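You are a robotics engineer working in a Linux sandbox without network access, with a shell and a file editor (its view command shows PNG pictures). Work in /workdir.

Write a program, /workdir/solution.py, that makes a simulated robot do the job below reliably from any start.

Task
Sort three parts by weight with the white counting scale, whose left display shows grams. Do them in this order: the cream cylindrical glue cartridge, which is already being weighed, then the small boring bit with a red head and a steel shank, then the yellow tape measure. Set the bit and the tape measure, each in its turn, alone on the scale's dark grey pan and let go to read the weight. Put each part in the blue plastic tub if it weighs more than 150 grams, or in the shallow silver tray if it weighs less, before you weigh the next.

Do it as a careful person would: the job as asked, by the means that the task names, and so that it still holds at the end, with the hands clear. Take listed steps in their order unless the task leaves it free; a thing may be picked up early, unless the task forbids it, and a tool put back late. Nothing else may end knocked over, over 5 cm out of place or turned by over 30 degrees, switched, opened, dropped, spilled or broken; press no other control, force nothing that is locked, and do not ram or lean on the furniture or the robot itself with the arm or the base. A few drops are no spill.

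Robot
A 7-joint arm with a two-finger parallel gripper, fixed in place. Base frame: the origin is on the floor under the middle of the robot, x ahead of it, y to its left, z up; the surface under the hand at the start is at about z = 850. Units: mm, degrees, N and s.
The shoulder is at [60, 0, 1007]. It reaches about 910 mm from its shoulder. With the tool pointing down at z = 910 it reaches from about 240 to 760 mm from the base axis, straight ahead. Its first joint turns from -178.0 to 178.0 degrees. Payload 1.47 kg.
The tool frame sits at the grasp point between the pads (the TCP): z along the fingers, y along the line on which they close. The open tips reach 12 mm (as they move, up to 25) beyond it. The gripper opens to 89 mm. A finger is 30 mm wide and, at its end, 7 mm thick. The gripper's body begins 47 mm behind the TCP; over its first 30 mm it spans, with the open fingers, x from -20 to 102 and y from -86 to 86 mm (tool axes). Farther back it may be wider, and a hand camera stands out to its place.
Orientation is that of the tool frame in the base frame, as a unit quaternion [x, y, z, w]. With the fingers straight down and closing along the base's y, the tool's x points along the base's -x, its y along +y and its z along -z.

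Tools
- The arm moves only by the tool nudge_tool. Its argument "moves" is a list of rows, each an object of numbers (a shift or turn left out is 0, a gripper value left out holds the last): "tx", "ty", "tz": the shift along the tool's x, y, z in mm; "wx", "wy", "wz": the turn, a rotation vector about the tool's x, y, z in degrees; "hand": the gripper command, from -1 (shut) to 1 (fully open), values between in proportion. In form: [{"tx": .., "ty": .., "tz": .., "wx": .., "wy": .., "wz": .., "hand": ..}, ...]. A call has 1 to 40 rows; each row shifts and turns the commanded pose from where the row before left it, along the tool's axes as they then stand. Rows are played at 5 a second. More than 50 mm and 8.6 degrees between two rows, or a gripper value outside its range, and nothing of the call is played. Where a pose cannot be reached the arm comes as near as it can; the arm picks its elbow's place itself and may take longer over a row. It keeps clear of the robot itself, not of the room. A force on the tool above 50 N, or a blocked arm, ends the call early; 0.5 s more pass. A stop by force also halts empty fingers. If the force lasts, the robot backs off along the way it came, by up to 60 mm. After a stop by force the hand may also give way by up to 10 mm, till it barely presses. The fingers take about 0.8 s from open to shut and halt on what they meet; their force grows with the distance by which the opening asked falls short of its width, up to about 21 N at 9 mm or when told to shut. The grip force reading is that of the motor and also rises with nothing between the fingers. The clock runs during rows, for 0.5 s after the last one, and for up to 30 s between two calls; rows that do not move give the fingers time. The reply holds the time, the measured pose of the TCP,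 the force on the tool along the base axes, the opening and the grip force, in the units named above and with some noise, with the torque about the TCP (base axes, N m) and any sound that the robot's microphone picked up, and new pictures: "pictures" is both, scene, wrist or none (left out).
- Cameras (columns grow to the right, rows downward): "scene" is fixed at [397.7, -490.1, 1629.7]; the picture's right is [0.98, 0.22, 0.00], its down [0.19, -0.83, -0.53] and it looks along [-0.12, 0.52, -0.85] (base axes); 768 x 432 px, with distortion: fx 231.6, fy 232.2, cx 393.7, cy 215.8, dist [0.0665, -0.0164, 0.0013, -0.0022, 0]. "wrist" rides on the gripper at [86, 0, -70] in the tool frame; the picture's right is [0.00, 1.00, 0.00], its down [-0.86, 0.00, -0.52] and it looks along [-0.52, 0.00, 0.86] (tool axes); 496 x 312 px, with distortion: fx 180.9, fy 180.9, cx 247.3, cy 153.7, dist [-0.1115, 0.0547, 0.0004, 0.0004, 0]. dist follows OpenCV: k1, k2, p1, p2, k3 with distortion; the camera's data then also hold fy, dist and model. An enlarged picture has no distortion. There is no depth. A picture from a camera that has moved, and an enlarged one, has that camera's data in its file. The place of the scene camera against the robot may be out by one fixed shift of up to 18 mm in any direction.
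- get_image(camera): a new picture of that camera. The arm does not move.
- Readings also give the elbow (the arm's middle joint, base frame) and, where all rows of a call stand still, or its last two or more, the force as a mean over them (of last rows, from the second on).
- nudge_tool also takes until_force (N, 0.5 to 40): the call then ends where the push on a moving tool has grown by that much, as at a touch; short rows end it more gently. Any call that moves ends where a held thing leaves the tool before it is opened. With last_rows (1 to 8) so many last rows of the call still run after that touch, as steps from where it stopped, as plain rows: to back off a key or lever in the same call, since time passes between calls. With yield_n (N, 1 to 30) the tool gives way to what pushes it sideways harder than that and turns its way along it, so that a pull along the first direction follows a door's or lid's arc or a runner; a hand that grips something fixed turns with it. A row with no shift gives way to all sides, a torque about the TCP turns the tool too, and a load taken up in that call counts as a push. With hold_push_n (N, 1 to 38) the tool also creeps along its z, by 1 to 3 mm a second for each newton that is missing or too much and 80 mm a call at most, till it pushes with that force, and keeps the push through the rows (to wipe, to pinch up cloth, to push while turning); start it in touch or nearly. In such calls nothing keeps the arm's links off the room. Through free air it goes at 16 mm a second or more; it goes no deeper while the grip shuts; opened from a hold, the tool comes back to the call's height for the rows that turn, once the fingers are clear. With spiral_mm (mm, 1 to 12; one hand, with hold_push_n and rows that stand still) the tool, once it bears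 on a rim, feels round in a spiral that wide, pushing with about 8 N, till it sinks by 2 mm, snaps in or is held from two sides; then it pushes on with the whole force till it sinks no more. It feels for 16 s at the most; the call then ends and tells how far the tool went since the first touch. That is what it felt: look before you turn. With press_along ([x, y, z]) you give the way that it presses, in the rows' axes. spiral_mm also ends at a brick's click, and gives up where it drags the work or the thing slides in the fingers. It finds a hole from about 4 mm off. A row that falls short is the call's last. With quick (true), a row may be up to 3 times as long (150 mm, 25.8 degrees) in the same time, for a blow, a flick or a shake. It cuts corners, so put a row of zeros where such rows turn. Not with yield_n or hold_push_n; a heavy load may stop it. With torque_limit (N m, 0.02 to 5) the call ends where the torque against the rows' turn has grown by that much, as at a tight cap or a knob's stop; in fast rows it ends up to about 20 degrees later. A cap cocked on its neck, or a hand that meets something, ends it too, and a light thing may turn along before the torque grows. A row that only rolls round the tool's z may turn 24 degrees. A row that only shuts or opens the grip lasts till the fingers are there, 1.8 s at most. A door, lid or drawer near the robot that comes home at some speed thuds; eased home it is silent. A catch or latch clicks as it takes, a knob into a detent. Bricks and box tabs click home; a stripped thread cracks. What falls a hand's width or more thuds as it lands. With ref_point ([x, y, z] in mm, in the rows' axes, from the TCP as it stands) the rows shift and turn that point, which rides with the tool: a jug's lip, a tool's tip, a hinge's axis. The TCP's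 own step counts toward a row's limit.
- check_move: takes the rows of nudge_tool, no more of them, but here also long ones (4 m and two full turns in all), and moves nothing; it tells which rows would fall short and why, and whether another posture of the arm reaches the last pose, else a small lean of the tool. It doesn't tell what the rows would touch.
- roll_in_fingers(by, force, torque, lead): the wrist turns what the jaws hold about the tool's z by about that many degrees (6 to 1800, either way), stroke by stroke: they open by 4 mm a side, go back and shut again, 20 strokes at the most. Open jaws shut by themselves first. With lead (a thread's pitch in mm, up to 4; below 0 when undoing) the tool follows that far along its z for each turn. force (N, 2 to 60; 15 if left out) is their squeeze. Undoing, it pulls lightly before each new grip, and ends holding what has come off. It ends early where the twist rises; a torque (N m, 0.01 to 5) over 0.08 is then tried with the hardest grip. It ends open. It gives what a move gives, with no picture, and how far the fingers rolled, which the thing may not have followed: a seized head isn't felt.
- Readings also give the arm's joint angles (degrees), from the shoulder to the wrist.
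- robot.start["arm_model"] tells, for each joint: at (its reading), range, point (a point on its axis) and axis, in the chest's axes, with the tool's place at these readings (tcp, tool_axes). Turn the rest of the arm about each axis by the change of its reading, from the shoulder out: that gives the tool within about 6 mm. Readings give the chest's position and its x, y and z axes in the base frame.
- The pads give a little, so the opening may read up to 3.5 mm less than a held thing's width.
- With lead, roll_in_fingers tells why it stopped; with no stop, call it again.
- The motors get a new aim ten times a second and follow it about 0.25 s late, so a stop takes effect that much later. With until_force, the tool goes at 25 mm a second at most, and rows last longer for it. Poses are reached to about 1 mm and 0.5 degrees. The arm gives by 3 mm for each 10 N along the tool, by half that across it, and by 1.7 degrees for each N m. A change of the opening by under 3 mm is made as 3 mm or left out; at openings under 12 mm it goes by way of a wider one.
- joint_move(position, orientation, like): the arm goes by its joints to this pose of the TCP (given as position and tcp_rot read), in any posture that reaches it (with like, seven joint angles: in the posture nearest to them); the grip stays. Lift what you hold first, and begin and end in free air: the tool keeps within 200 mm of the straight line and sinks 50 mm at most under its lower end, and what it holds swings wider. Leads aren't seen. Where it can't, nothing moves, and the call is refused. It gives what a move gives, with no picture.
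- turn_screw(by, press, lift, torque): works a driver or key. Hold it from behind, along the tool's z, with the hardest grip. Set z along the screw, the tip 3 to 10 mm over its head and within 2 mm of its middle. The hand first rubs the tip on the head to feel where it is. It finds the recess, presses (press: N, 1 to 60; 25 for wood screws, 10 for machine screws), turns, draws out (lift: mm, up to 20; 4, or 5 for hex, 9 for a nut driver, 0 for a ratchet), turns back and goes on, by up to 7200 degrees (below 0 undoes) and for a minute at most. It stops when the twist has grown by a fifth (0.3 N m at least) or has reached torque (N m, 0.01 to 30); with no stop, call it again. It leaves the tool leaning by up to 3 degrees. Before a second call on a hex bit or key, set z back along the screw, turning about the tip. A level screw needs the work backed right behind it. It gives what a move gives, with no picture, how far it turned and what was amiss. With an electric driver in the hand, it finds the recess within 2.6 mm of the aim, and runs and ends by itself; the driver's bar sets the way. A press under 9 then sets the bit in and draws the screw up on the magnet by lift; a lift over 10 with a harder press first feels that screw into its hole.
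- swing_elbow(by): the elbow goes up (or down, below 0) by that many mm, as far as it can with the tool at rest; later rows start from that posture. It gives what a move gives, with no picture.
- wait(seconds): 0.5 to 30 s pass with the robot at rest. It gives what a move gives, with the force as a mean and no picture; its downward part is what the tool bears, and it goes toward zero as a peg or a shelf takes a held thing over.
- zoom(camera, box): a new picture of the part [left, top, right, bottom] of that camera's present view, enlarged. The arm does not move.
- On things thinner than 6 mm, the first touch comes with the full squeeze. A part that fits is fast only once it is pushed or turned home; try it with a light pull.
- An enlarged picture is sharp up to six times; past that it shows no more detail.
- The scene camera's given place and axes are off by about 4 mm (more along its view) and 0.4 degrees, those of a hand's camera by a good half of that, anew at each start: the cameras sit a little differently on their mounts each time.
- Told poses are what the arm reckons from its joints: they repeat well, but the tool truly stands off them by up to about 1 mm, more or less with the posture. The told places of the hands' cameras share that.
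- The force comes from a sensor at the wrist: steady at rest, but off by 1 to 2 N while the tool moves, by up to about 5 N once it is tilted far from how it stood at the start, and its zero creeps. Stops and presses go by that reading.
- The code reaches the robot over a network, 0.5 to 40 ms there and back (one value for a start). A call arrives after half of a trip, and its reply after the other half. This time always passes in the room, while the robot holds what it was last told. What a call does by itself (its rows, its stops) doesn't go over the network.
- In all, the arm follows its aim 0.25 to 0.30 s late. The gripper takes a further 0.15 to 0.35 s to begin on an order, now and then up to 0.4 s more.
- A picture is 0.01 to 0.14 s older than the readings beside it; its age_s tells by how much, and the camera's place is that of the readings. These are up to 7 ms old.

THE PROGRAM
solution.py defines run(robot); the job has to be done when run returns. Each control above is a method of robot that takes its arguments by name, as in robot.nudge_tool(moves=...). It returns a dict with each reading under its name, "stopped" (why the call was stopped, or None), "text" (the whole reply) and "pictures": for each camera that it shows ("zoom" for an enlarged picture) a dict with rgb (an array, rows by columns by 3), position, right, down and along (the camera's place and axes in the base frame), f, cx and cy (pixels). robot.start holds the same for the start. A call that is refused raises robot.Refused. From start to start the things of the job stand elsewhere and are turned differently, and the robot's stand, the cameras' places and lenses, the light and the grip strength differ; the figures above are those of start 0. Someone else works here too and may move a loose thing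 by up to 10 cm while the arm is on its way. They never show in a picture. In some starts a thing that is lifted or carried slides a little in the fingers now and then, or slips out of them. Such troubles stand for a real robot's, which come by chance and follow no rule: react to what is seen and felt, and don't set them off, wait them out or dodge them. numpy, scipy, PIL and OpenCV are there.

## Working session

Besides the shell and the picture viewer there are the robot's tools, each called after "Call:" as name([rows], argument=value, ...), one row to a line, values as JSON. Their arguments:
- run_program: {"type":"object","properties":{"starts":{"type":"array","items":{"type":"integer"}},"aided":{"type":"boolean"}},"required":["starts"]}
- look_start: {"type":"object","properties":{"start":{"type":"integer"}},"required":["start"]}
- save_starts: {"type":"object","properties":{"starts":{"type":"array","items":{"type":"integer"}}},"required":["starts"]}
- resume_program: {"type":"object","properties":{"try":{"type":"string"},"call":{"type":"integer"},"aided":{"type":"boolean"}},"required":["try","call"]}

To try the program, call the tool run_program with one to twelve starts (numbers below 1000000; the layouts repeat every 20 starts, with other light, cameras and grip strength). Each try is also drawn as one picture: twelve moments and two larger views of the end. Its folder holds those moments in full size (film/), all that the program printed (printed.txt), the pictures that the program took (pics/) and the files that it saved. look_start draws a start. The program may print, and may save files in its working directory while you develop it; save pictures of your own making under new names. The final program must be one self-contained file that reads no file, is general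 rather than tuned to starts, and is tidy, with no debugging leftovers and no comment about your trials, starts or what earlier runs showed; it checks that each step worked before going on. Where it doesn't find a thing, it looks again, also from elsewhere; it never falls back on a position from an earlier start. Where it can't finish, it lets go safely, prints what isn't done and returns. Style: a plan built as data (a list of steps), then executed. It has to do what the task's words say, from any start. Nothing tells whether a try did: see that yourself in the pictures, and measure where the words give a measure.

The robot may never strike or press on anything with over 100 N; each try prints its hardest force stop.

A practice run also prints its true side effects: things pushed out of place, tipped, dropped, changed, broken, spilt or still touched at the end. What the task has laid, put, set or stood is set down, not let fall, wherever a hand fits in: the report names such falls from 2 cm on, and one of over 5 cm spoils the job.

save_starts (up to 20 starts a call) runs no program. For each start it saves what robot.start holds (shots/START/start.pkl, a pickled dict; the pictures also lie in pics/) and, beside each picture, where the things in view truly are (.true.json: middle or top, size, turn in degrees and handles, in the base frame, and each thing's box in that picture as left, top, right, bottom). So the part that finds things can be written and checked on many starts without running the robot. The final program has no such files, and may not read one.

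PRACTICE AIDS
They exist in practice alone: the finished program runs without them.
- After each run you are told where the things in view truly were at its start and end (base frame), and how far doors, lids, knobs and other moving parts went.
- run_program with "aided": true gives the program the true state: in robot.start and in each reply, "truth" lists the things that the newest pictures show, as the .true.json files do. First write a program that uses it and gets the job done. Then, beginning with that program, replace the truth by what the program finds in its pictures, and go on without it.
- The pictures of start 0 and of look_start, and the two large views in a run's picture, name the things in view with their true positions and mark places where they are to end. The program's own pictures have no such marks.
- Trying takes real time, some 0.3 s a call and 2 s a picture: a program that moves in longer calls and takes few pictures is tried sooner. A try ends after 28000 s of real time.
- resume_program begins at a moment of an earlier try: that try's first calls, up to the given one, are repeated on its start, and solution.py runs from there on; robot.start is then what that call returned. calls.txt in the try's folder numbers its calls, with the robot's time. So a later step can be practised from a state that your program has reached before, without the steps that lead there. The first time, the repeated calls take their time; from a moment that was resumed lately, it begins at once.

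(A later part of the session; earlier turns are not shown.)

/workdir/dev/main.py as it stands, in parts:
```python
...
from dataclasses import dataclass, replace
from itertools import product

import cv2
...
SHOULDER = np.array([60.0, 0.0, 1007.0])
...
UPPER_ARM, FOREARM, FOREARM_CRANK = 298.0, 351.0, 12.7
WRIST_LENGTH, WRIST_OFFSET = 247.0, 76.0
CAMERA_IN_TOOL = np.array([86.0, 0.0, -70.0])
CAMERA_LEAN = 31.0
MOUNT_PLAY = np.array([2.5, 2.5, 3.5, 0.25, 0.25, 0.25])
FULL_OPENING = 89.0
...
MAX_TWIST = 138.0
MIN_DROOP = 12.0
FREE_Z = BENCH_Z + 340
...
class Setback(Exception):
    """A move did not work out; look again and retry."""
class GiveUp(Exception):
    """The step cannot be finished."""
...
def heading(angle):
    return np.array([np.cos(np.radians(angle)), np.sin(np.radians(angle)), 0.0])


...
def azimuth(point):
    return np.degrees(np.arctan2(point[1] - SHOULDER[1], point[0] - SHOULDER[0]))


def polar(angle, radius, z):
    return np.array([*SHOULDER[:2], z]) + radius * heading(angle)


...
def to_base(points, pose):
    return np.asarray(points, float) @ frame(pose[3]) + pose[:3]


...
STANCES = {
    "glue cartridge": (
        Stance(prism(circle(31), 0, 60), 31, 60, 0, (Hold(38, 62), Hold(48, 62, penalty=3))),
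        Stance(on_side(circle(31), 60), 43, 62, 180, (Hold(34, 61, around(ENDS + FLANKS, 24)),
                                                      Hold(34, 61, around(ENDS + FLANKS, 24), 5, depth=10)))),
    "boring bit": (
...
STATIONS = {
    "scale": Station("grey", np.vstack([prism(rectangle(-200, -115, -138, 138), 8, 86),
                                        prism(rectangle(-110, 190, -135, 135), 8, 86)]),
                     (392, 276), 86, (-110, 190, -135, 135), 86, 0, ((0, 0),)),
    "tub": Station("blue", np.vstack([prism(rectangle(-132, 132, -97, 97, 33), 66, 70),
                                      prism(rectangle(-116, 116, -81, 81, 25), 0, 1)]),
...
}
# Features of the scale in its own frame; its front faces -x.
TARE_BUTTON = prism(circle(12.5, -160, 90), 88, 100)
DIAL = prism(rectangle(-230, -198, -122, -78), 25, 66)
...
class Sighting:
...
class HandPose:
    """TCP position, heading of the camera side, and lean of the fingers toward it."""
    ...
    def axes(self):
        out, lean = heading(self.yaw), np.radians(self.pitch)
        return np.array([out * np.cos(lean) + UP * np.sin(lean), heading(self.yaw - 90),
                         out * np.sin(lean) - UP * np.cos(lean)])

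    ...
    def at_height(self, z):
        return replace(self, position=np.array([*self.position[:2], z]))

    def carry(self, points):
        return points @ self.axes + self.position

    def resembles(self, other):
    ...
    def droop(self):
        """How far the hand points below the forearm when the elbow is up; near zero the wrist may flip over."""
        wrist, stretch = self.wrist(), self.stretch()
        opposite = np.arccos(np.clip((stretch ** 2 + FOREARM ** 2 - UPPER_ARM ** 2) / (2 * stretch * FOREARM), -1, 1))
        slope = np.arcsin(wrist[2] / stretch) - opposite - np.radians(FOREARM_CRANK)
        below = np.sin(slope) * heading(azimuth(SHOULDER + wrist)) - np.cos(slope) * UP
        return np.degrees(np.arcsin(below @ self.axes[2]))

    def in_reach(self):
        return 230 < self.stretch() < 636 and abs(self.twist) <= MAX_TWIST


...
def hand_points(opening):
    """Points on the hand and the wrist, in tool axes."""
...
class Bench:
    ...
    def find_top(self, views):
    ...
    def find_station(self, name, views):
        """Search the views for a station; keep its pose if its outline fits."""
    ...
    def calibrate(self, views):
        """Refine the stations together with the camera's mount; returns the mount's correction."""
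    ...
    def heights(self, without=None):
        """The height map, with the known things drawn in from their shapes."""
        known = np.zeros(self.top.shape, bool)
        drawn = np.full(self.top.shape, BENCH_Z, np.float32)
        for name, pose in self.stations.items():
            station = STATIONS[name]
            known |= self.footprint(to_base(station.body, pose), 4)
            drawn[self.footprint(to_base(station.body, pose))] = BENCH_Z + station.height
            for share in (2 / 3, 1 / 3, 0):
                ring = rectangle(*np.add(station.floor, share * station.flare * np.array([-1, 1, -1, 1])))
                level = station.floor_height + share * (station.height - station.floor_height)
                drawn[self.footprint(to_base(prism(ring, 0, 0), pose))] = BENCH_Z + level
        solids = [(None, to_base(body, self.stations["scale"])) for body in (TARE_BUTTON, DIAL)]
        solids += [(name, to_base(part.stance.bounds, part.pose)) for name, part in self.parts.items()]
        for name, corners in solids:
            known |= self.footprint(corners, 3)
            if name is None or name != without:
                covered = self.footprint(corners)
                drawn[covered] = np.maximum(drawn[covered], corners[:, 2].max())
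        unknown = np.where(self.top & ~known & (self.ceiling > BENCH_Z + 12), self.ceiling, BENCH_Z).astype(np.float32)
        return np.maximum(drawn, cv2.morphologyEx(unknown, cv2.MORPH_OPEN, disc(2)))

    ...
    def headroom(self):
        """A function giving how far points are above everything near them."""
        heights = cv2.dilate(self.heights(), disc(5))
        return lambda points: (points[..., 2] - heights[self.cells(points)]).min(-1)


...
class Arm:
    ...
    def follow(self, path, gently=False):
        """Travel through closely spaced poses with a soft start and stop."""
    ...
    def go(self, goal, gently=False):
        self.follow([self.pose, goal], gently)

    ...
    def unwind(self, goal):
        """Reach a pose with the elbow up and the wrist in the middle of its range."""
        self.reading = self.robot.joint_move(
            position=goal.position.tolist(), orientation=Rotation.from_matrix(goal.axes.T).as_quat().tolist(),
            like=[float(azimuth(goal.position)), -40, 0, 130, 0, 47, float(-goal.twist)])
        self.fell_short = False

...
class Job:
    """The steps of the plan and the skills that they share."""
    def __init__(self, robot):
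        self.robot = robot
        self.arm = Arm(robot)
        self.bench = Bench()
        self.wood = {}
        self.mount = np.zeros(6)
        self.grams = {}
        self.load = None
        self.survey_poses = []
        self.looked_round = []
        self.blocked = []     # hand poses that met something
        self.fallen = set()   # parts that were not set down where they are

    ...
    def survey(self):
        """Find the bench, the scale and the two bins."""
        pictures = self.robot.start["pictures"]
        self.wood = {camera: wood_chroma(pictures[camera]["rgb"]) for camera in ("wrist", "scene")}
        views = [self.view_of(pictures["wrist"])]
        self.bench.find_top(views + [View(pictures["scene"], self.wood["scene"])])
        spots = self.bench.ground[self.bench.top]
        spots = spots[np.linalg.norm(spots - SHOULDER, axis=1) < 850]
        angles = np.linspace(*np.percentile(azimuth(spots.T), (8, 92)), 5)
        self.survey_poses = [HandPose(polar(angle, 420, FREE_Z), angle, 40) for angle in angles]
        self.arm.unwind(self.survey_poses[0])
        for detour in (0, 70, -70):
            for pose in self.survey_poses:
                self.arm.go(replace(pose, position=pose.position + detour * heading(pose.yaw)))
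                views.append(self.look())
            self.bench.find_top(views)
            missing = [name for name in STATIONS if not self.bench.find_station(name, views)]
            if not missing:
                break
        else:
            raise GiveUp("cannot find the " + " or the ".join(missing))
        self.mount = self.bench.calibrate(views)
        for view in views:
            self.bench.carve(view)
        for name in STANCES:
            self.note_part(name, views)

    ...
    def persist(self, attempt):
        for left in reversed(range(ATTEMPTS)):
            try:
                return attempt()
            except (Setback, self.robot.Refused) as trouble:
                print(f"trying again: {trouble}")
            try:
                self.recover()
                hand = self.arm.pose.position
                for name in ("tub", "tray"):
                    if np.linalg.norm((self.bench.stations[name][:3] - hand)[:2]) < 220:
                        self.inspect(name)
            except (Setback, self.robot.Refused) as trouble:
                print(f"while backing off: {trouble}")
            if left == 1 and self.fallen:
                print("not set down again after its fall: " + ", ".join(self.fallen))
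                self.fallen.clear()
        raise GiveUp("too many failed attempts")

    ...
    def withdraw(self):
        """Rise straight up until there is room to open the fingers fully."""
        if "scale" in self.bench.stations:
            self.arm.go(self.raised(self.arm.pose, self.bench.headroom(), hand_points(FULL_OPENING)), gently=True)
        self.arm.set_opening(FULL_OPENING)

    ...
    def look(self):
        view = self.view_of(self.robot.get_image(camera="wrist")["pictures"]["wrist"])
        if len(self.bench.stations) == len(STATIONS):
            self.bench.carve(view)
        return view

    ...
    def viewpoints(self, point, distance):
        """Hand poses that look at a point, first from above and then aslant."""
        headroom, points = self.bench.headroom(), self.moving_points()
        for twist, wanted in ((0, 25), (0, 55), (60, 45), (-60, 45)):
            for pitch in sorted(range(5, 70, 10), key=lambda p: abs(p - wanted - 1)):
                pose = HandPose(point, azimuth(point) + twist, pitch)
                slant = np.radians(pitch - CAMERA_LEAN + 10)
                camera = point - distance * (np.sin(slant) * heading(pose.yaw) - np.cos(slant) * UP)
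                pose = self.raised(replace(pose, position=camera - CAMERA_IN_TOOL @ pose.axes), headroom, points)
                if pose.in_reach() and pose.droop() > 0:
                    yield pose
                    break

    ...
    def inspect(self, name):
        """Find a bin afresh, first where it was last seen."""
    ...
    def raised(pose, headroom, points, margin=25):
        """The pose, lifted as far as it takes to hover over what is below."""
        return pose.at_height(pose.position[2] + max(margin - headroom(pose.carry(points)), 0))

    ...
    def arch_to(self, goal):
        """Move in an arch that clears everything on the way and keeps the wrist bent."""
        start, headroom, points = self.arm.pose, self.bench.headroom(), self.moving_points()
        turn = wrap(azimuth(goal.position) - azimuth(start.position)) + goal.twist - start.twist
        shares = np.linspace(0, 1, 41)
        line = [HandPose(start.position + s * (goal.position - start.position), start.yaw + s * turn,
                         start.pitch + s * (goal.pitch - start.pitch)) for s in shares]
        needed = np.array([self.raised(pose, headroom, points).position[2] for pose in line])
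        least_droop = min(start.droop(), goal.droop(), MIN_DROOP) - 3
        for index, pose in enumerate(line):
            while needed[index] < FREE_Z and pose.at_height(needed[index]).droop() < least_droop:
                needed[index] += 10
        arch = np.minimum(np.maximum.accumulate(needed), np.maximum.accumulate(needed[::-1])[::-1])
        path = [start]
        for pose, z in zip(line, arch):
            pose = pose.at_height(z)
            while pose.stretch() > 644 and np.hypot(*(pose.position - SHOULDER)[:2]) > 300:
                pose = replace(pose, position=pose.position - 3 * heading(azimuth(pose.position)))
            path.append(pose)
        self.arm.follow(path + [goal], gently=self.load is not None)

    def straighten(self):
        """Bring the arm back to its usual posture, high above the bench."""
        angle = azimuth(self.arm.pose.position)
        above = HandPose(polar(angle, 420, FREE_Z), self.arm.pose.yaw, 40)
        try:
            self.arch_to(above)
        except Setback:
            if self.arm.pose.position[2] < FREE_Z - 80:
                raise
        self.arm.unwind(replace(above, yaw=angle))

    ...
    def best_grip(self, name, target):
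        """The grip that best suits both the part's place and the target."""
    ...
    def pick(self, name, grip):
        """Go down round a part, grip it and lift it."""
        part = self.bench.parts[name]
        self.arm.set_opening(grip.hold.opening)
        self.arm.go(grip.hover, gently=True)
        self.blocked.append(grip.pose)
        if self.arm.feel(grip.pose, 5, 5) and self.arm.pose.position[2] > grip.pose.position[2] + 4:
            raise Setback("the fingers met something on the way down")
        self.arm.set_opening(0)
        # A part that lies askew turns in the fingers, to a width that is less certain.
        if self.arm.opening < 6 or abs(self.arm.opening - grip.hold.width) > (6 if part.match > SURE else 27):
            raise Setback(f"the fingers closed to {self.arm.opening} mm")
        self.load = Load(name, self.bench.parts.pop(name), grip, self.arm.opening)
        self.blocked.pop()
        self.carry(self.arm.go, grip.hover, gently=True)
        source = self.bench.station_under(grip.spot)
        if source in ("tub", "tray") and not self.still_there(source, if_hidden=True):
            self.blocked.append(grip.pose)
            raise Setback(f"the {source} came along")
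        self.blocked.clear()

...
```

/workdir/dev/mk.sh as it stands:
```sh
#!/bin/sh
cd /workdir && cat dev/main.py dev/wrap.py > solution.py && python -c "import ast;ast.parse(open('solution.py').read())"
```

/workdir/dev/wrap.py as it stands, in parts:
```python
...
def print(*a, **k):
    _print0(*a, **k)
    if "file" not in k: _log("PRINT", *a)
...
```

```bash
cd /workdir; python - <<'E'
p='dev/main.py'; s=open(p).read()
def rep(a,b):
    global s
    assert s.count(a)==1,(s.count(a),a)
    s=s.replace(a,b)
rep("from itertools import product\n","from itertools import cycle, product\n")
rep("""WRIST_LENGTH, WRIST_OFFSET = 247.0, 76.0
""","""WRIST_LENGTH, WRIST_OFFSET = 247.0, 76.0
MAST = np.array([-110.0, 172.0])  # the post on the robot's stand, behind the arm
MIN_ELBOW_ROOM = 120.0
""")
rep("""def polar(angle, radius, z):
    return np.array([*SHOULDER[:2], z]) + radius * heading(angle)
""","""def corner_angle(a, b, opposite):
    \"\"\"The angle between two sides of a triangle, in radians.\"\"\"
    return np.arccos(np.clip((a * a + b * b - opposite * opposite) / (2 * a * b), -1, 1))
""")
rep("""    def carry(self, points):
        return points @ self.axes + self.position
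""","""    def further_out(self, distance):
        return replace(self, position=self.position + distance * heading(azimuth(self.position)))

    def carry(self, points):
        return points @ self.axes + self.position
""")
rep("""        opposite = np.arccos(np.clip((stretch ** 2 + FOREARM ** 2 - UPPER_ARM ** 2) / (2 * stretch * FOREARM), -1, 1))
        slope = np.arcsin(wrist[2] / stretch) - opposite - np.radians(FOREARM_CRANK)
""","""        slope = np.arcsin(wrist[2] / stretch) - corner_angle(stretch, FOREARM, UPPER_ARM) - np.radians(FOREARM_CRANK)
""")
rep("""    def in_reach(self):
        return 230 < self.stretch() < 636 and abs(self.twist) <= MAX_TWIST
""","""    def elbow_room(self):
        \"\"\"How far the elbow stays from the mast when it is up.\"\"\"
        wrist, stretch = self.wrist(), self.stretch()
        rise = np.arcsin(wrist[2] / stretch) + corner_angle(stretch, UPPER_ARM, FOREARM)
        elbow = SHOULDER + UPPER_ARM * np.cos(rise) * heading(azimuth(SHOULDER + wrist))
        return np.linalg.norm(elbow[:2] - MAST)

    def in_reach(self):
        return 230 < self.stretch() < 636 and abs(self.twist) <= MAX_TWIST and self.elbow_room() > MIN_ELBOW_ROOM


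def lookout(angle):
    \"\"\"A pose high over the bench with a wide view of it.\"\"\"
    return HandPose(np.array([*SHOULDER[:2], FREE_Z]) + 465 * heading(angle), angle, 35)
""")
rep("""        solids = [(None, to_base(body, self.stations["scale"])) for body in (TARE_BUTTON, DIAL)]
        solids += [(name, to_base(part.stance.bounds, part.pose)) for name, part in self.parts.items()]
""","""        solids = [(name, to_base(part.stance.bounds, part.pose)) for name, part in self.parts.items()]
        if "scale" in self.stations:
            solids += [(None, to_base(body, self.stations["scale"])) for body in (TARE_BUTTON, DIAL)]
""")
rep("""        angles = np.linspace(*np.percentile(azimuth(spots.T), (8, 92)), 5)
        self.survey_poses = [HandPose(polar(angle, 420, FREE_Z), angle, 40) for angle in angles]
        self.arm.unwind(self.survey_poses[0])
        for detour in (0, 70, -70):
            for pose in self.survey_poses:
                self.arm.go(replace(pose, position=pose.position + detour * heading(pose.yaw)))
                views.append(self.look())
            self.bench.find_top(views)
            missing = [name for name in STATIONS if not self.bench.find_station(name, views)]
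            if not missing:
                break
        else:
            raise GiveUp("cannot find the " + " or the ".join(missing))
        self.mount = self.bench.calibrate(views)
""","""        self.lookouts = [lookout(angle) for angle in np.linspace(*np.percentile(azimuth(spots.T), (8, 92)), 5)]
        detours = cycle((0, 70, 35, 105))

        def attempt():
            detour = next(detours)
            self.arm.unwind(self.lookouts[0].further_out(detour))
            for pose in self.lookouts:
                self.arm.go(pose.further_out(detour))
                views.append(self.look())
            self.bench.find_top(views)
            missing = [name for name in STATIONS if not self.bench.find_station(name, views)]
            if missing:
                raise Setback("cannot find the " + " or the ".join(missing))
        self.persist(attempt)
        self.mount = self.bench.calibrate(views)
""")
s=s.replace("self.survey_poses","self.lookouts")
rep("""                hand = self.arm.pose.position
                for name in ("tub", "tray"):
                    if np.linalg.norm((self.bench.stations[name][:3] - hand)[:2]) < 220:
                        self.inspect(name)
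""","""                hand = self.arm.pose.position
                for name in BINS if self.grams else ():
                    if np.linalg.norm((self.bench.stations[name][:3] - hand)[:2]) < 220:
                        self.inspect(name)
""")
rep("""        if source in ("tub", "tray") and""","""        if source in BINS and""")
rep("""# Features of the scale in its own frame""","""BINS = ("tub", "tray")
# Features of the scale in its own frame""")
rep("""        if "scale" in self.bench.stations:
            self.arm.go(self.raised(self.arm.pose, self.bench.headroom(), hand_points(FULL_OPENING)), gently=True)
""","""        self.arm.go(self.raised(self.arm.pose, self.bench.headroom(), hand_points(FULL_OPENING)), gently=True)
""")
rep("for pitch in sorted(range(5, 70, 10), key","for pitch in sorted(range(-15, 70, 10), key")
rep("""        \"\"\"Move in an arch that clears everything on the way and keeps the wrist bent.\"\"\"""",
    """        \"\"\"Move in an arch that clears everything on the way, with the wrist bent and the elbow off the mast.\"\"\"""")
rep("""        shares = np.linspace(0, 1, 41)
        line = [HandPose(start.position + s * (goal.position - start.position), start.yaw + s * turn,
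                         start.pitch + s * (goal.pitch - start.pitch)) for s in shares]
        needed = np.array([self.raised(pose, headroom, points).position[2] for pose in line])
        least_droop = min(start.droop(), goal.droop(), MIN_DROOP) - 3
        for index, pose in enumerate(line):
            while needed[index] < FREE_Z and pose.at_height(needed[index]).droop() < least_droop:
                needed[index] += 10
        arch = np.minimum(np.maximum.accumulate(needed), np.maximum.accumulate(needed[::-1])[::-1])
        path = [start]
        for pose, z in zip(line, arch):
            pose = pose.at_height(z)
            while pose.stretch() > 644 and np.hypot(*(pose.position - SHOULDER)[:2]) > 300:
                pose = replace(pose, position=pose.position - 3 * heading(azimuth(pose.position)))
            path.append(pose)
        self.arm.follow(path + [goal], gently=self.load is not None)
""","""        line = [HandPose(start.position + s * (goal.position - start.position), start.yaw + s * turn,
                         start.pitch + s * (goal.pitch - start.pitch)) for s in np.linspace(0, 1, 41)]
        least_droop = min(start.droop(), goal.droop(), MIN_DROOP) - 3
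        least_room = min(start.elbow_room(), goal.elbow_room(), MIN_ELBOW_ROOM + 10) - 3

        def lowest_level(pose):
            z = self.raised(pose, headroom, points).position[2]
            while z < FREE_Z and pose.at_height(z).droop() < least_droop:
                z += 10
            return z

        def reachable(pose):
            while pose.elbow_room() < least_room:
                pose = pose.further_out(3)
            while pose.stretch() > 644 and np.hypot(*(pose.position - SHOULDER)[:2]) > 300:
                pose = pose.further_out(-3)
            return pose

        for _ in range(2):
            levels = np.array([lowest_level(pose) for pose in line])
            arch = np.minimum(np.maximum.accumulate(levels), np.maximum.accumulate(levels[::-1])[::-1])
            line = [reachable(pose.at_height(z)) for pose, z in zip(line, arch)]
        self.arm.follow([start, *line, goal], gently=self.load is not None)
""")
rep("""        angle = azimuth(self.arm.pose.position)
        above = HandPose(polar(angle, 420, FREE_Z), self.arm.pose.yaw, 40)
        try:
            self.arch_to(above)
""","""        above = lookout(azimuth(self.arm.pose.position))
        try:
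            self.arch_to(replace(above, yaw=self.arm.pose.yaw))
""")
rep("self.arm.unwind(replace(above, yaw=angle))","self.arm.unwind(above)")
rep("like=[float(azimuth(goal.position)), -40, 0, 130, 0, 47, float(-goal.twist)]","like=[float(azimuth(goal.position)), -27, 0, 121, 0, 55, float(-goal.twist)]")
open(p,'w').write(s)
E
grep -n 'polar\|survey_poses' dev/*.py | grep -v main_v; python - <<'E'
import sys; sys.path.insert(0,'/workdir/dev')
import numpy as np, main as M, kin
from scipy.optimize import least_squares
p=M.lookout(0); print(p.elbow_room(), M.lookout(-45).elbow_room(), p.droop(), p.stretch())
def err(x):
    t,R,_,_=kin.fk([0,x[0],0,x[1],0,x[2],0]); return np.r_[t+[0,0,1007]-p.position,100*(R[:,2]-p.axes[2])]
r=least_squares(err,[-30,120,50]); print(r.x,r.cost)
E
```

```text
dev/probe_stand.py:7:    arm.unwind(HandPose(polar(0, 500, 1200), 0, 20))
dev/probe_stand.py:10:            arm.go(HandPose(polar(az / 2, 480, 1220), az / 2, 0))
dev/probe_stand.py:11:            arm.go(HandPose(polar(az, 420, 1220), az, -10))
dev/probe_stand.py:12:            arm.go(HandPose(polar(az, 330, 1240), az, -38))
dev/probe_stand.py:18:            arm.go(HandPose(polar(az, 420, 1220), az, -10))
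dev/probe_stand.py:19:            arm.go(HandPose(polar(az / 2, 480, 1220), az / 2, 0))
dev/probe_stand.py:20:            arm.go(HandPose(polar(0, 480, 1220), 0, 0))
dev/t_mast.py:40:        p=M.HandPose(M.polar(0,r,z),0,pitch); print(r,pitch,z,round(elbow(p)[1]),round(p.droop()),round(p.stretch()))
191.68219364391157 156.4422502709728 51.51948339473821 430.0505450173596
[-26.8  120.31  51.5 ] 5.9870902021448e-05
```

```bash
cd /workdir; python - <<'E'
p='dev/main.py'; s=open(p).read()
def rep(a,b):
    global s
    assert s.count(a)==1,(s.count(a),a)
    s=s.replace(a,b)
rep("-27, 0, 121, 0, 55,","-27, 0, 120, 0, 52,")
rep("""                hand = self.arm.pose.position
                for name in BINS if self.grams else ():
                    if np.linalg.norm((self.bench.stations[name][:3] - hand)[:2]) < 220:
                        self.inspect(name)
""","""                hand = self.arm.pose.position
                for name, pose in list(self.bench.stations.items()):
                    if name in BINS and np.linalg.norm((pose[:3] - hand)[:2]) < 220:
                        self.inspect(name)
""")
open(p,'w').write(s)
E
cat > dev/t_near.py <<'E'
import sys; sys.path.insert(0,'/workdir/dev')
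import numpy as np, main as M
class R:
    start=dict(grip_width=88.8,position=[400,0,1200],tcp_rot=[0,1,0,0])
job=M.Job(R()); B=job.bench
B.stations={'scale':np.array([690,200,850,0.]),'tub':np.array([720,-130,850,0.]),'tray':np.array([600,-450,850,0.])}
for name in ('tape measure','boring bit'):
  for st in M.STANCES[name]:
    print(name, st.height)
    for y in (-60,-120,-180,-240,-300):
        row=[]
        for x in (240,280,320,360):
            worst=0
            for yaw in ((0,30,60) if st.yaw_period else (0,)):
                B.parts={name:M.Sighting(st,np.array([x,y,850,yaw],float),1)}
                try: g=job.best_grip(name,'tub'); worst=max(worst,g.cost)
                except M.Setback: worst=999
            v=[(round(p.twist),p.pitch) for p in job.viewpoints(B.parts[name].middle,210)]
            row.append(f"{worst:5.0f} {len(v)}v p{v[0][1] if v else '-':>3}/{v[0][0] if v else '-'}")
        print(y,' | '.join(row),flush=True)
E
time python dev/t_near.py
```

```text
tape measure 34
-60     8 4v p  5/0 |     6 4v p  5/0 |     4 4v p  5/0 |     1 4v p 15/0
-120     9 4v p-15/0 |     5 4v p-15/0 |     1 4v p -5/0 |     1 4v p  5/0
-180     5 4v p-15/0 |     4 4v p -5/0 |     1 4v p -5/0 |     1 4v p  5/0
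-240     1 4v p -5/0 |     1 4v p -5/0 |     1 4v p  5/0 |     1 4v p  5/0
-300     1 4v p  5/0 |     1 4v p  5/0 |     1 4v p  5/0 |     1 4v p 15/0
tape measure 64
-60     7 4v p-15/0 |    11 4v p  5/0 |     1 4v p  5/0 |     1 4v p 15/0
-120     7 4v p-15/0 |     6 4v p-15/0 |     2 4v p -5/0 |     2 4v p  5/0
-180     5 4v p-15/0 |     5 4v p -5/0 |     2 4v p -5/0 |     2 4v p  5/0
-240     2 4v p -5/0 |     2 4v p -5/0 |     2 4v p  5/0 |     2 4v p  5/0
-300     2 4v p  5/0 |     2 4v p  5/0 |     2 4v p  5/0 |     2 4v p 15/0
boring bit 62
-60     6 4v p  5/0 |     4 4v p  5/0 |     0 4v p  5/0 |     0 4v p 15/0
-120     5 4v p-15/0 |     3 4v p-15/0 |     0 4v p -5/0 |     0 4v p  5/0
-180     4 4v p-15/0 |     3 4v p -5/0 |     0 4v p -5/0 |     0 4v p  5/0
-240     0 4v p -5/0 |     0 4v p -5/0 |     0 4v p  5/0 |     0 4v p  5/0
-300     0 4v p  5/0 |     0 4v p  5/0 |     0 4v p  5/0 |     0 4v p 15/0
boring bit 35
-60    17 4v p  5/0 |    15 4v p  5/0 |    11 4v p  5/0 |     2 4v p 15/0
-120    17 4v p-15/0 |    14 4v p-15/0 |     1 4v p -5/0 |     1 4v p  5/0
-180    15 4v p-15/0 |     7 4v p -5/0 |     1 4v p -5/0 |     1 4v p  5/0
-240     1 4v p -5/0 |     1 4v p -5/0 |     1 4v p  5/0 |     1 4v p  5/0
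-300     1 4v p  5/0 |     1 4v p  5/0 |     1 4v p  5/0 |     1 4v p 15/0
real	2m52.935s
user	2m30.764s
sys	0m21.785s
```

```bash
cd /workdir; cp dev/main.py dev/main_v7.py; sh dev/mk.sh; md5sum solution.py
```

```text
c0a9e58fbc2c6b15ddf8a30c06e5038d  solution.py
```

Call:
run_program(starts=[1107,6,45,86,71,96,1077,1109])

```text
start 1107: the program ran to its end; ended at 309 s after 172 calls; force stops 0; side effects: none; picture: runs/033_start1107/film.png
truly, at the start (base frame, mm): glue cartridge middle [719.0, 187.0, 966.0], turned 71.0 degrees; picking tub middle [670.0, -180.0, 885.0], turned -180.0 degrees; hinge boring bit middle [414.0, 109.0, 881.0], turned -2.0 degrees; scale pan top [690.0, 100.0, 936.0], turned -90.0 degrees; drip tray middle [595.0, -451.0, 870.0], turned 85.0 degrees; tape measure middle [491.0, -113.0, 867.0], turned 0.0 degrees; piece weight dial middle [438.0, 0.0, 895.0], turned to -0.0 degrees (shut -60.0, open 60.0); scale pan middle [690.0, 100.0, 930.0], slid to 0.2 (shut -2.0, open 8.0); tare button middle [490.0, 190.0, 944.0], slid to -0.0 (shut 0.0, open 4.0); counting scale middle [650.0, 100.0, 894.0], turned -90.0 degrees
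truly, at the end (base frame, mm): glue cartridge middle [721.0, -179.0, 884.0], turned 38.0 degrees; picking tub middle [670.0, -180.0, 885.0], turned -180.0 degrees; hinge boring bit middle [597.0, -449.0, 885.0], turned -39.0 degrees; scale pan top [690.0, 100.0, 936.0], turned -90.0 degrees; drip tray middle [595.0, -451.0, 870.0], turned 85.0 degrees; tape measure middle [623.0, -181.0, 871.0], turned -31.0 degrees; piece weight dial middle [438.0, 0.0, 895.0], turned to -0.0 degrees (shut -60.0, open 60.0); scale pan middle [690.0, 100.0, 930.0], slid to -0.0 (shut -2.0, open 8.0); counting scale middle [650.0, 100.0, 894.0], turned -90.0 degrees; tare button middle [490.0, 190.0, 944.0], slid to -0.0 (shut 0.0, open 4.0)
truly, parts that move: piece weight dial turns from -60 (shut) to 60 (open) degrees: -0 at the start, -0 to -0 on the way, -0 at the end; scale pan slides from -2 (shut) to 8 (open) mm: 0.2 at the start, -0 to 0.2 on the way, -0 at the end; tare button slides from 0 (shut) to 4 (open) mm: -0 at the start, -0 to -0 on the way, -0 at the end; print button slides from 0 (shut) to 4 (open) mm: -0 at the start, -0 to -0 on the way, -0 at the end; printer lid turns from 0 (shut) to 95 (open) degrees: -0 at the start, -0 to -0 on the way, -0 at the end; repair wax stick drawer slides from 0 (shut) to 440 (open) mm: 0 at the start, 0 to 0 on the way, 0 at the end; third bottom third small parts cabinet drawer slides from 0 (shut) to 125 (open) mm: 0 at the start, 0 to 0 on the way, 0 at the end; third bottom right small parts cabinet drawer slides from 0 (shut) to 125 (open) mm: 0 at the start, 0 to 0 on the way, 0 at the end
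glue cartridge: 197 g, for the tub
boring bit: 90 g, for the tray
tape measure: 200 g, for the tub

start 6: the program ran to its end; ended at 294 s after 161 calls; force stops 0; side effects: none; picture: runs/033_start6/film.png
truly, at the start (base frame, mm): glue cartridge middle [741.0, 191.0, 966.0], turned -136.0 degrees; picking tub middle [674.0, -165.0, 885.0], turned 12.0 degrees; hinge boring bit middle [492.0, 523.0, 881.0], turned -44.0 degrees; scale pan top [740.0, 150.0, 936.0], turned -90.0 degrees; drip tray middle [570.0, -503.0, 870.0], turned 171.0 degrees; tape measure middle [464.0, -320.0, 867.0], turned 27.0 degrees; tare button middle [540.0, 240.0, 944.0], slid to -0.0 (shut 0.0, open 4.0); piece weight dial middle [488.0, 50.0, 895.0], turned to -0.0 degrees (shut -60.0, open 60.0)
truly, at the end (base frame, mm): glue cartridge middle [628.0, -172.0, 884.0], turned -169.0 degrees; picking tub middle [674.0, -165.0, 885.0], turned 12.0 degrees; hinge boring bit middle [572.0, -500.0, 885.0], turned -128.0 degrees; scale pan top [740.0, 150.0, 936.0], turned -90.0 degrees; drip tray middle [570.0, -503.0, 870.0], turned 171.0 degrees; tape measure middle [714.0, -153.0, 871.0], turned 57.0 degrees; piece weight dial middle [488.0, 50.0, 895.0], turned to -0.0 degrees (shut -60.0, open 60.0)
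truly, parts that move: tare button slides from 0 (shut) to 4 (open) mm: -0 at the start, -0 to -0 on the way, -0 at the end; piece weight dial turns from -60 (shut) to 60 (open) degrees: -0 at the start, -0 to -0 on the way, -0 at the end; scale pan slides from -2 (shut) to 8 (open) mm: 0.2 at the start, -0 to 0.3 on the way, -0 at the end; print button slides from 0 (shut) to 4 (open) mm: -0 at the start, -0 to -0 on the way, -0 at the end; printer lid turns from 0 (shut) to 95 (open) degrees: -0 at the start, -0 to -0 on the way, -0 at the end; third bottom third small parts cabinet drawer slides from 0 (shut) to 125 (open) mm: 0 at the start, 0 to 0 on the way, 0 at the end; repair wax stick drawer slides from 0 (shut) to 440 (open) mm: 0 at the start, 0 to 0 on the way, 0 at the end; third bottom right small parts cabinet drawer slides from 0 (shut) to 125 (open) mm: 0 at the start, 0 to 0 on the way, 0 at the end
glue cartridge: 197 g, for the tub
boring bit: 90 g, for the tray
tape measure: 200 g, for the tub

start 45: the program ran to its end; ended at 297 s after 161 calls; force stops 0; side effects: none; picture: runs/033_start45/film.png
truly, at the start (base frame, mm): glue cartridge middle [543.0, 112.0, 966.0], turned -134.0 degrees; picking tub middle [620.0, -130.0, 885.0], turned 180.0 degrees; hinge boring bit middle [429.0, 454.0, 881.0], turned -177.0 degrees; scale pan top [640.0, 150.0, 936.0], turned -90.0 degrees; drip tray middle [526.0, -430.0, 870.0], turned 50.0 degrees; tape measure middle [337.0, -1.0, 867.0], turned -58.0 degrees; piece weight dial middle [388.0, 50.0, 895.0], turned to -0.0 degrees (shut -60.0, open 60.0); tare button middle [440.0, 240.0, 944.0], slid to -0.0 (shut 0.0, open 4.0); scale pan middle [640.0, 150.0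, 930.0], slid to 0.2 (shut -2.0, open 8.0); counting scale middle [600.0, 150.0, 894.0], turned -90.0 degrees
truly, at the end (base frame, mm): glue cartridge middle [569.0, -129.0, 884.0], turned -175.0 degrees; picking tub middle [620.0, -130.0, 885.0], turned -180.0 degrees; hinge boring bit middle [525.0, -429.0, 885.0], turned 79.0 degrees; scale pan top [640.0, 150.0, 936.0], turned -90.0 degrees; drip tray middle [526.0, -430.0, 870.0], turned 50.0 degrees; tape measure middle [661.0, -129.0, 871.0], turned -135.0 degrees; piece weight dial middle [388.0, 50.0, 895.0], turned to -0.0 degrees (shut -60.0, open 60.0)
truly, parts that move: piece weight dial turns from -60 (shut) to 60 (open) degrees: -0 at the start, -0 to -0 on the way, -0 at the end; tare button slides from 0 (shut) to 4 (open) mm: -0 at the start, -0 to -0 on the way, -0 at the end; scale pan slides from -2 (shut) to 8 (open) mm: 0.2 at the start, -0 to 0.2 on the way, -0 at the end; third bottom right small parts cabinet drawer slides from 0 (shut) to 125 (open) mm: 0 at the start, 0 to 0 on the way, 0 at the end; third bottom third small parts cabinet drawer slides from 0 (shut) to 125 (open) mm: 0 at the start, 0 to 0 on the way, 0 at the end; third third right small parts cabinet drawer slides from 0 (shut) to 125 (open) mm: 0 at the start, 0 to 0 on the way, 0 at the end; print button slides from 0 (shut) to 4 (open) mm: -0 at the start, -0 to -0 on the way, -0 at the end; printer lid turns from 0 (shut) to 95 (open) degrees: -0 at the start, -0 to -0 on the way, -0 at the end
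glue cartridge: 197 g, for the tub
boring bit: 90 g, for the tray
tape measure: 200 g, for the tub

start 86: the program ran to its end; ended at 396 s after 223 calls; force stops 0; side effects: none; picture: runs/033_start86/film.png
truly, at the start (base frame, mm): glue cartridge middle [741.0, 191.0, 966.0], turned -136.0 degrees; picking tub middle [674.0, -165.0, 885.0], turned 12.0 degrees; hinge boring bit middle [492.0, 523.0, 881.0], turned -44.0 degrees; scale pan top [740.0, 150.0, 936.0], turned -90.0 degrees; drip tray middle [570.0, -503.0, 870.0], turned 171.0 degrees; tape measure middle [464.0, -320.0, 867.0], turned 27.0 degrees; piece weight dial middle [488.0, 50.0, 895.0], turned to -0.0 degrees (shut -60.0, open 60.0); tare button middle [540.0, 240.0, 944.0], slid to -0.0 (shut 0.0, open 4.0)
truly, at the end (base frame, mm): glue cartridge middle [725.0, -154.0, 884.0], turned -161.0 degrees; picking tub middle [674.0, -165.0, 885.0], turned 12.0 degrees; hinge boring bit middle [571.0, -501.0, 885.0], turned -145.0 degrees; scale pan top [740.0, 150.0, 936.0], turned -90.0 degrees; drip tray middle [570.0, -503.0, 870.0], turned 171.0 degrees; tape measure middle [636.0, -172.0, 871.0], turned 149.0 degrees; piece weight dial middle [488.0, 50.0, 895.0], turned to -0.0 degrees (shut -60.0, open 60.0)
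truly, parts that move: piece weight dial turns from -60 (shut) to 60 (open) degrees: -0 at the start, -0 to -0 on the way, -0 at the end; tare button slides from 0 (shut) to 4 (open) mm: -0 at the start, -0 to -0 on the way, -0 at the end; scale pan slides from -2 (shut) to 8 (open) mm: 0.2 at the start, -0 to 0.2 on the way, -0 at the end; print button slides from 0 (shut) to 4 (open) mm: -0 at the start, -0 to -0 on the way, -0 at the end; printer lid turns from 0 (shut) to 95 (open) degrees: -0 at the start, -0 to -0 on the way, -0 at the end; third bottom third small parts cabinet drawer slides from 0 (shut) to 125 (open) mm: 0 at the start, 0 to 0 on the way, 0 at the end; third bottom second small parts cabinet drawer slides from 0 (shut) to 125 (open) mm: 0 at the start, 0 to 0 on the way, 0 at the end; third bottom right small parts cabinet drawer slides from 0 (shut) to 125 (open) mm: 0 at the start, 0 to 0 on the way, 0 at the end
glue cartridge: 197 g, for the tub
the glue cartridge fell out of the fingers
trying again: stopped in row 6: the held thing left the tool; the commanded pose is now the measured one
the glue cartridge fell out of the fingers
trying again: stopped in row 8: the held thing left the tool; the commanded pose is now the measured one
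the glue cartridge fell out of the fingers
trying again: stopped in row 5: the held thing left the tool; the commanded pose is now the measured one
boring bit: 90 g, for the tray
the tape measure fell out of the fingers
trying again: stopped in row 7: the held thing left the tool; the commanded pose is now the measured one
tape measure: 200 g, for the tub
the tape measure fell out of the fingers
trying again: stopped in row 6: the held thing left the tool; the commanded pose is now the measured one

start 71: the program ran to its end; ended at 295 s after 158 calls; force stops 0; side effects: none; picture: runs/033_start71/film.png
truly, at the start (base frame, mm): glue cartridge middle [648.0, 65.0, 966.0], turned -82.0 degrees; picking tub middle [620.0, -180.0, 885.0], turned 180.0 degrees; hinge boring bit middle [305.0, 557.0, 881.0], turned -94.0 degrees; scale pan top [640.0, 100.0, 936.0], turned -90.0 degrees; drip tray middle [435.0, -454.0, 870.0], turned -48.0 degrees; tape measure middle [342.0, -144.0, 867.0], turned -118.0 degrees; tare button middle [440.0, 190.0, 944.0], slid to -0.0 (shut 0.0, open 4.0)
truly, at the end (base frame, mm): glue cartridge middle [672.0, -177.0, 884.0], turned -98.0 degrees; picking tub middle [620.0, -180.0, 885.0], turned -180.0 degrees; hinge boring bit middle [436.0, -453.0, 885.0], turned 149.0 degrees; scale pan top [640.0, 100.0, 936.0], turned -90.0 degrees; drip tray middle [435.0, -454.0, 870.0], turned -48.0 degrees; tape measure middle [582.0, -177.0, 871.0], turned -50.0 degrees; piece weight dial middle [388.0, 0.0, 895.0], turned to -0.0 degrees (shut -60.0, open 60.0); scale pan middle [640.0, 100.0, 930.0], slid to -0.0 (shut -2.0, open 8.0)
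truly, parts that move: tare button slides from 0 (shut) to 4 (open) mm: -0 at the start, -0 to -0 on the way, -0 at the end; piece weight dial turns from -60 (shut) to 60 (open) degrees: -0 at the start, -0 to -0 on the way, -0 at the end; scale pan slides from -2 (shut) to 8 (open) mm: 0.2 at the start, -0 to 0.2 on the way, -0 at the end; third bottom right small parts cabinet drawer slides from 0 (shut) to 125 (open) mm: 0 at the start, 0 to 0 on the way, 0 at the end; third bottom third small parts cabinet drawer slides from 0 (shut) to 125 (open) mm: 0 at the start, 0 to 0 on the way, 0 at the end; third third right small parts cabinet drawer slides from 0 (shut) to 125 (open) mm: 0 at the start, 0 to 0 on the way, 0 at the end; third third third small parts cabinet drawer slides from 0 (shut) to 125 (open) mm: 0 at the start, 0 to 0 on the way, 0 at the end; print button slides from 0 (shut) to 4 (open) mm: -0 at the start, -0 to -0 on the way, -0 at the end
glue cartridge: 197 g, for the tub
boring bit: 90 g, for the tray
tape measure: 200 g, for the tub

start 96: the program ran to its end; ended at 326 s after 179 calls; force stops 0; side effects: none; picture: runs/033_start96/film.png
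truly, at the start (base frame, mm): glue cartridge middle [570.0, 164.0, 966.0], turned -154.0 degrees; picking tub middle [670.0, -130.0, 885.0], turned -180.0 degrees; hinge boring bit middle [569.0, 341.0, 881.0], turned -113.0 degrees; scale pan top [690.0, 150.0, 936.0], turned -90.0 degrees; drip tray middle [577.0, -609.0, 870.0], turned 34.0 degrees; tape measure middle [364.0, -217.0, 867.0], turned 145.0 degrees; piece weight dial middle [438.0, 50.0, 895.0], turned to -0.0 degrees (shut -60.0, open 60.0)
truly, at the end (base frame, mm): glue cartridge middle [623.0, -129.0, 884.0], turned 180.0 degrees; picking tub middle [670.0, -130.0, 885.0], turned -180.0 degrees; hinge boring bit middle [580.0, -613.0, 885.0], turned 98.0 degrees; scale pan top [690.0, 150.0, 936.0], turned -90.0 degrees; drip tray middle [577.0, -609.0, 870.0], turned 34.0 degrees; tape measure middle [722.0, -130.0, 871.0], turned 153.0 degrees; piece weight dial middle [438.0, 50.0, 895.0], turned to -0.0 degrees (shut -60.0, open 60.0); scale pan middle [690.0, 150.0, 930.0], slid to -0.0 (shut -2.0, open 8.0); counting scale middle [650.0, 150.0, 894.0], turned -90.0 degrees; tare button middle [490.0, 240.0, 944.0], slid to -0.0 (shut 0.0, open 4.0)
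truly, parts that move: piece weight dial turns from -60 (shut) to 60 (open) degrees: -0 at the start, -0 to -0 on the way, -0 at the end; scale pan slides from -2 (shut) to 8 (open) mm: 0.2 at the start, -0 to 0.3 on the way, -0 at the end; tare button slides from 0 (shut) to 4 (open) mm: -0 at the start, -0 to -0 on the way, -0 at the end; print button slides from 0 (shut) to 4 (open) mm: -0 at the start, -0 to -0 on the way, -0 at the end; printer lid turns from 0 (shut) to 95 (open) degrees: -0 at the start, -0 to -0 on the way, -0 at the end; third bottom third small parts cabinet drawer slides from 0 (shut) to 125 (open) mm: 0 at the start, 0 to 0 on the way, 0 at the end; third bottom right small parts cabinet drawer slides from 0 (shut) to 125 (open) mm: 0 at the start, 0 to 0 on the way, 0 at the end
glue cartridge: 200 g, for the tub
the glue cartridge fell out of the fingers
trying again: stopped in row 5: the held thing left the tool; the commanded pose is now the measured one
boring bit: 90 g, for the tray
tape measure: 200 g, for the tub

start 1077: the program ran to its end; ended at 291 s after 161 calls; force stops 0; side effects: none; picture: runs/033_start1077/film.png
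truly, at the start (base frame, mm): glue cartridge middle [612.0, 28.0, 966.0], turned -96.0 degrees; picking tub middle [541.0, -229.0, 885.0], turned 102.0 degrees; hinge boring bit middle [531.0, 282.0, 881.0], turned -14.0 degrees; scale pan top [640.0, 100.0, 936.0], turned -90.0 degrees; drip tray middle [446.0, -495.0, 870.0], turned 171.0 degrees; tape measure middle [341.0, -256.0, 867.0], turned 77.0 degrees; piece weight dial middle [388.0, 0.0, 895.0], turned to -0.0 degrees (shut -60.0, open 60.0); tare button middle [440.0, 190.0, 944.0], slid to -0.0 (shut 0.0, open 4.0); counting scale middle [600.0, 100.0, 894.0], turned -90.0 degrees; scale pan middle [640.0, 100.0, 930.0], slid to 0.2 (shut -2.0, open 8.0)
truly, at the end (base frame, mm): glue cartridge middle [551.0, -276.0, 884.0], turned -156.0 degrees; picking tub middle [541.0, -229.0, 885.0], turned 102.0 degrees; hinge boring bit middle [446.0, -492.0, 885.0], turned -160.0 degrees; scale pan top [640.0, 100.0, 936.0], turned -90.0 degrees; drip tray middle [446.0, -495.0, 870.0], turned 171.0 degrees; tape measure middle [536.0, -190.0, 871.0], turned 47.0 degrees; piece weight dial middle [388.0, 0.0, 895.0], turned to -0.0 degrees (shut -60.0, open 60.0)
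truly, parts that move: piece weight dial turns from -60 (shut) to 60 (open) degrees: -0 at the start, -0 to -0 on the way, -0 at the end; tare button slides from 0 (shut) to 4 (open) mm: -0 at the start, -0 to -0 on the way, -0 at the end; scale pan slides from -2 (shut) to 8 (open) mm: 0.2 at the start, -0 to 0.2 on the way, -0 at the end; third bottom right small parts cabinet drawer slides from 0 (shut) to 125 (open) mm: 0 at the start, 0 to 0 on the way, 0 at the end; third bottom third small parts cabinet drawer slides from 0 (shut) to 125 (open) mm: 0 at the start, 0 to 0 on the way, 0 at the end; third third right small parts cabinet drawer slides from 0 (shut) to 125 (open) mm: 0 at the start, 0 to 0 on the way, 0 at the end; print button slides from 0 (shut) to 4 (open) mm: -0 at the start, -0 to -0 on the way, -0 at the end; printer lid turns from 0 (shut) to 95 (open) degrees: -0 at the start, -0 to -0 on the way, -0 at the end
glue cartridge: 197 g, for the tub
boring bit: 90 g, for the tray
tape measure: 200 g, for the tub

start 1109: the program ran to its end; ended at 291 s after 156 calls; force stops 0; side effects: none; picture: runs/033_start1109/film.png
truly, at the start (base frame, mm): glue cartridge middle [736.0, 19.0, 966.0], turned -152.0 degrees; picking tub middle [720.0, -180.0, 885.0], turned -180.0 degrees; hinge boring bit middle [410.0, 123.0, 881.0], turned -20.0 degrees; scale pan top [740.0, 100.0, 936.0], turned -90.0 degrees; drip tray middle [733.0, -473.0, 870.0], turned -5.0 degrees; tape measure middle [411.0, -53.0, 867.0], turned 14.0 degrees; piece weight dial middle [488.0, 0.0, 895.0], turned to -0.0 degrees (shut -60.0, open 60.0); tare button middle [540.0, 190.0, 944.0], slid to -0.0 (shut 0.0, open 4.0)
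truly, at the end (base frame, mm): glue cartridge middle [673.0, -182.0, 884.0], turned -169.0 degrees; picking tub middle [720.0, -180.0, 885.0], turned -180.0 degrees; hinge boring bit middle [705.0, -472.0, 885.0], turned -73.0 degrees; scale pan top [740.0, 100.0, 936.0], turned -90.0 degrees; drip tray middle [733.0, -473.0, 870.0], turned -5.0 degrees; tape measure middle [772.0, -201.0, 871.0], turned -45.0 degrees; piece weight dial middle [488.0, 0.0, 895.0], turned to -0.0 degrees (shut -60.0, open 60.0)
truly, parts that move: piece weight dial turns from -60 (shut) to 60 (open) degrees: -0 at the start, -0 to -0 on the way, -0 at the end; tare button slides from 0 (shut) to 4 (open) mm: -0 at the start, -0 to -0 on the way, -0 at the end; scale pan slides from -2 (shut) to 8 (open) mm: 0.2 at the start, -0 to 0.3 on the way, -0 at the end; print button slides from 0 (shut) to 4 (open) mm: -0 at the start, -0 to -0 on the way, -0 at the end; third bottom right small parts cabinet drawer slides from 0 (shut) to 125 (open) mm: 0 at the start, 0 to 0 on the way, 0 at the end; third bottom third small parts cabinet drawer slides from 0 (shut) to 125 (open) mm: 0 at the start, 0 to 0 on the way, 0 at the end; repair wax stick drawer slides from 0 (shut) to 440 (open) mm: 0 at the start, 0 to 0 on the way, 0 at the end; third bottom second small parts cabinet drawer slides from 0 (shut) to 125 (open) mm: 0 at the start, 0 to 0 on the way, 0 at the end
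glue cartridge: 197 g, for the tub
boring bit: 90 g, for the tray
tape measure: 200 g, for the tub
```

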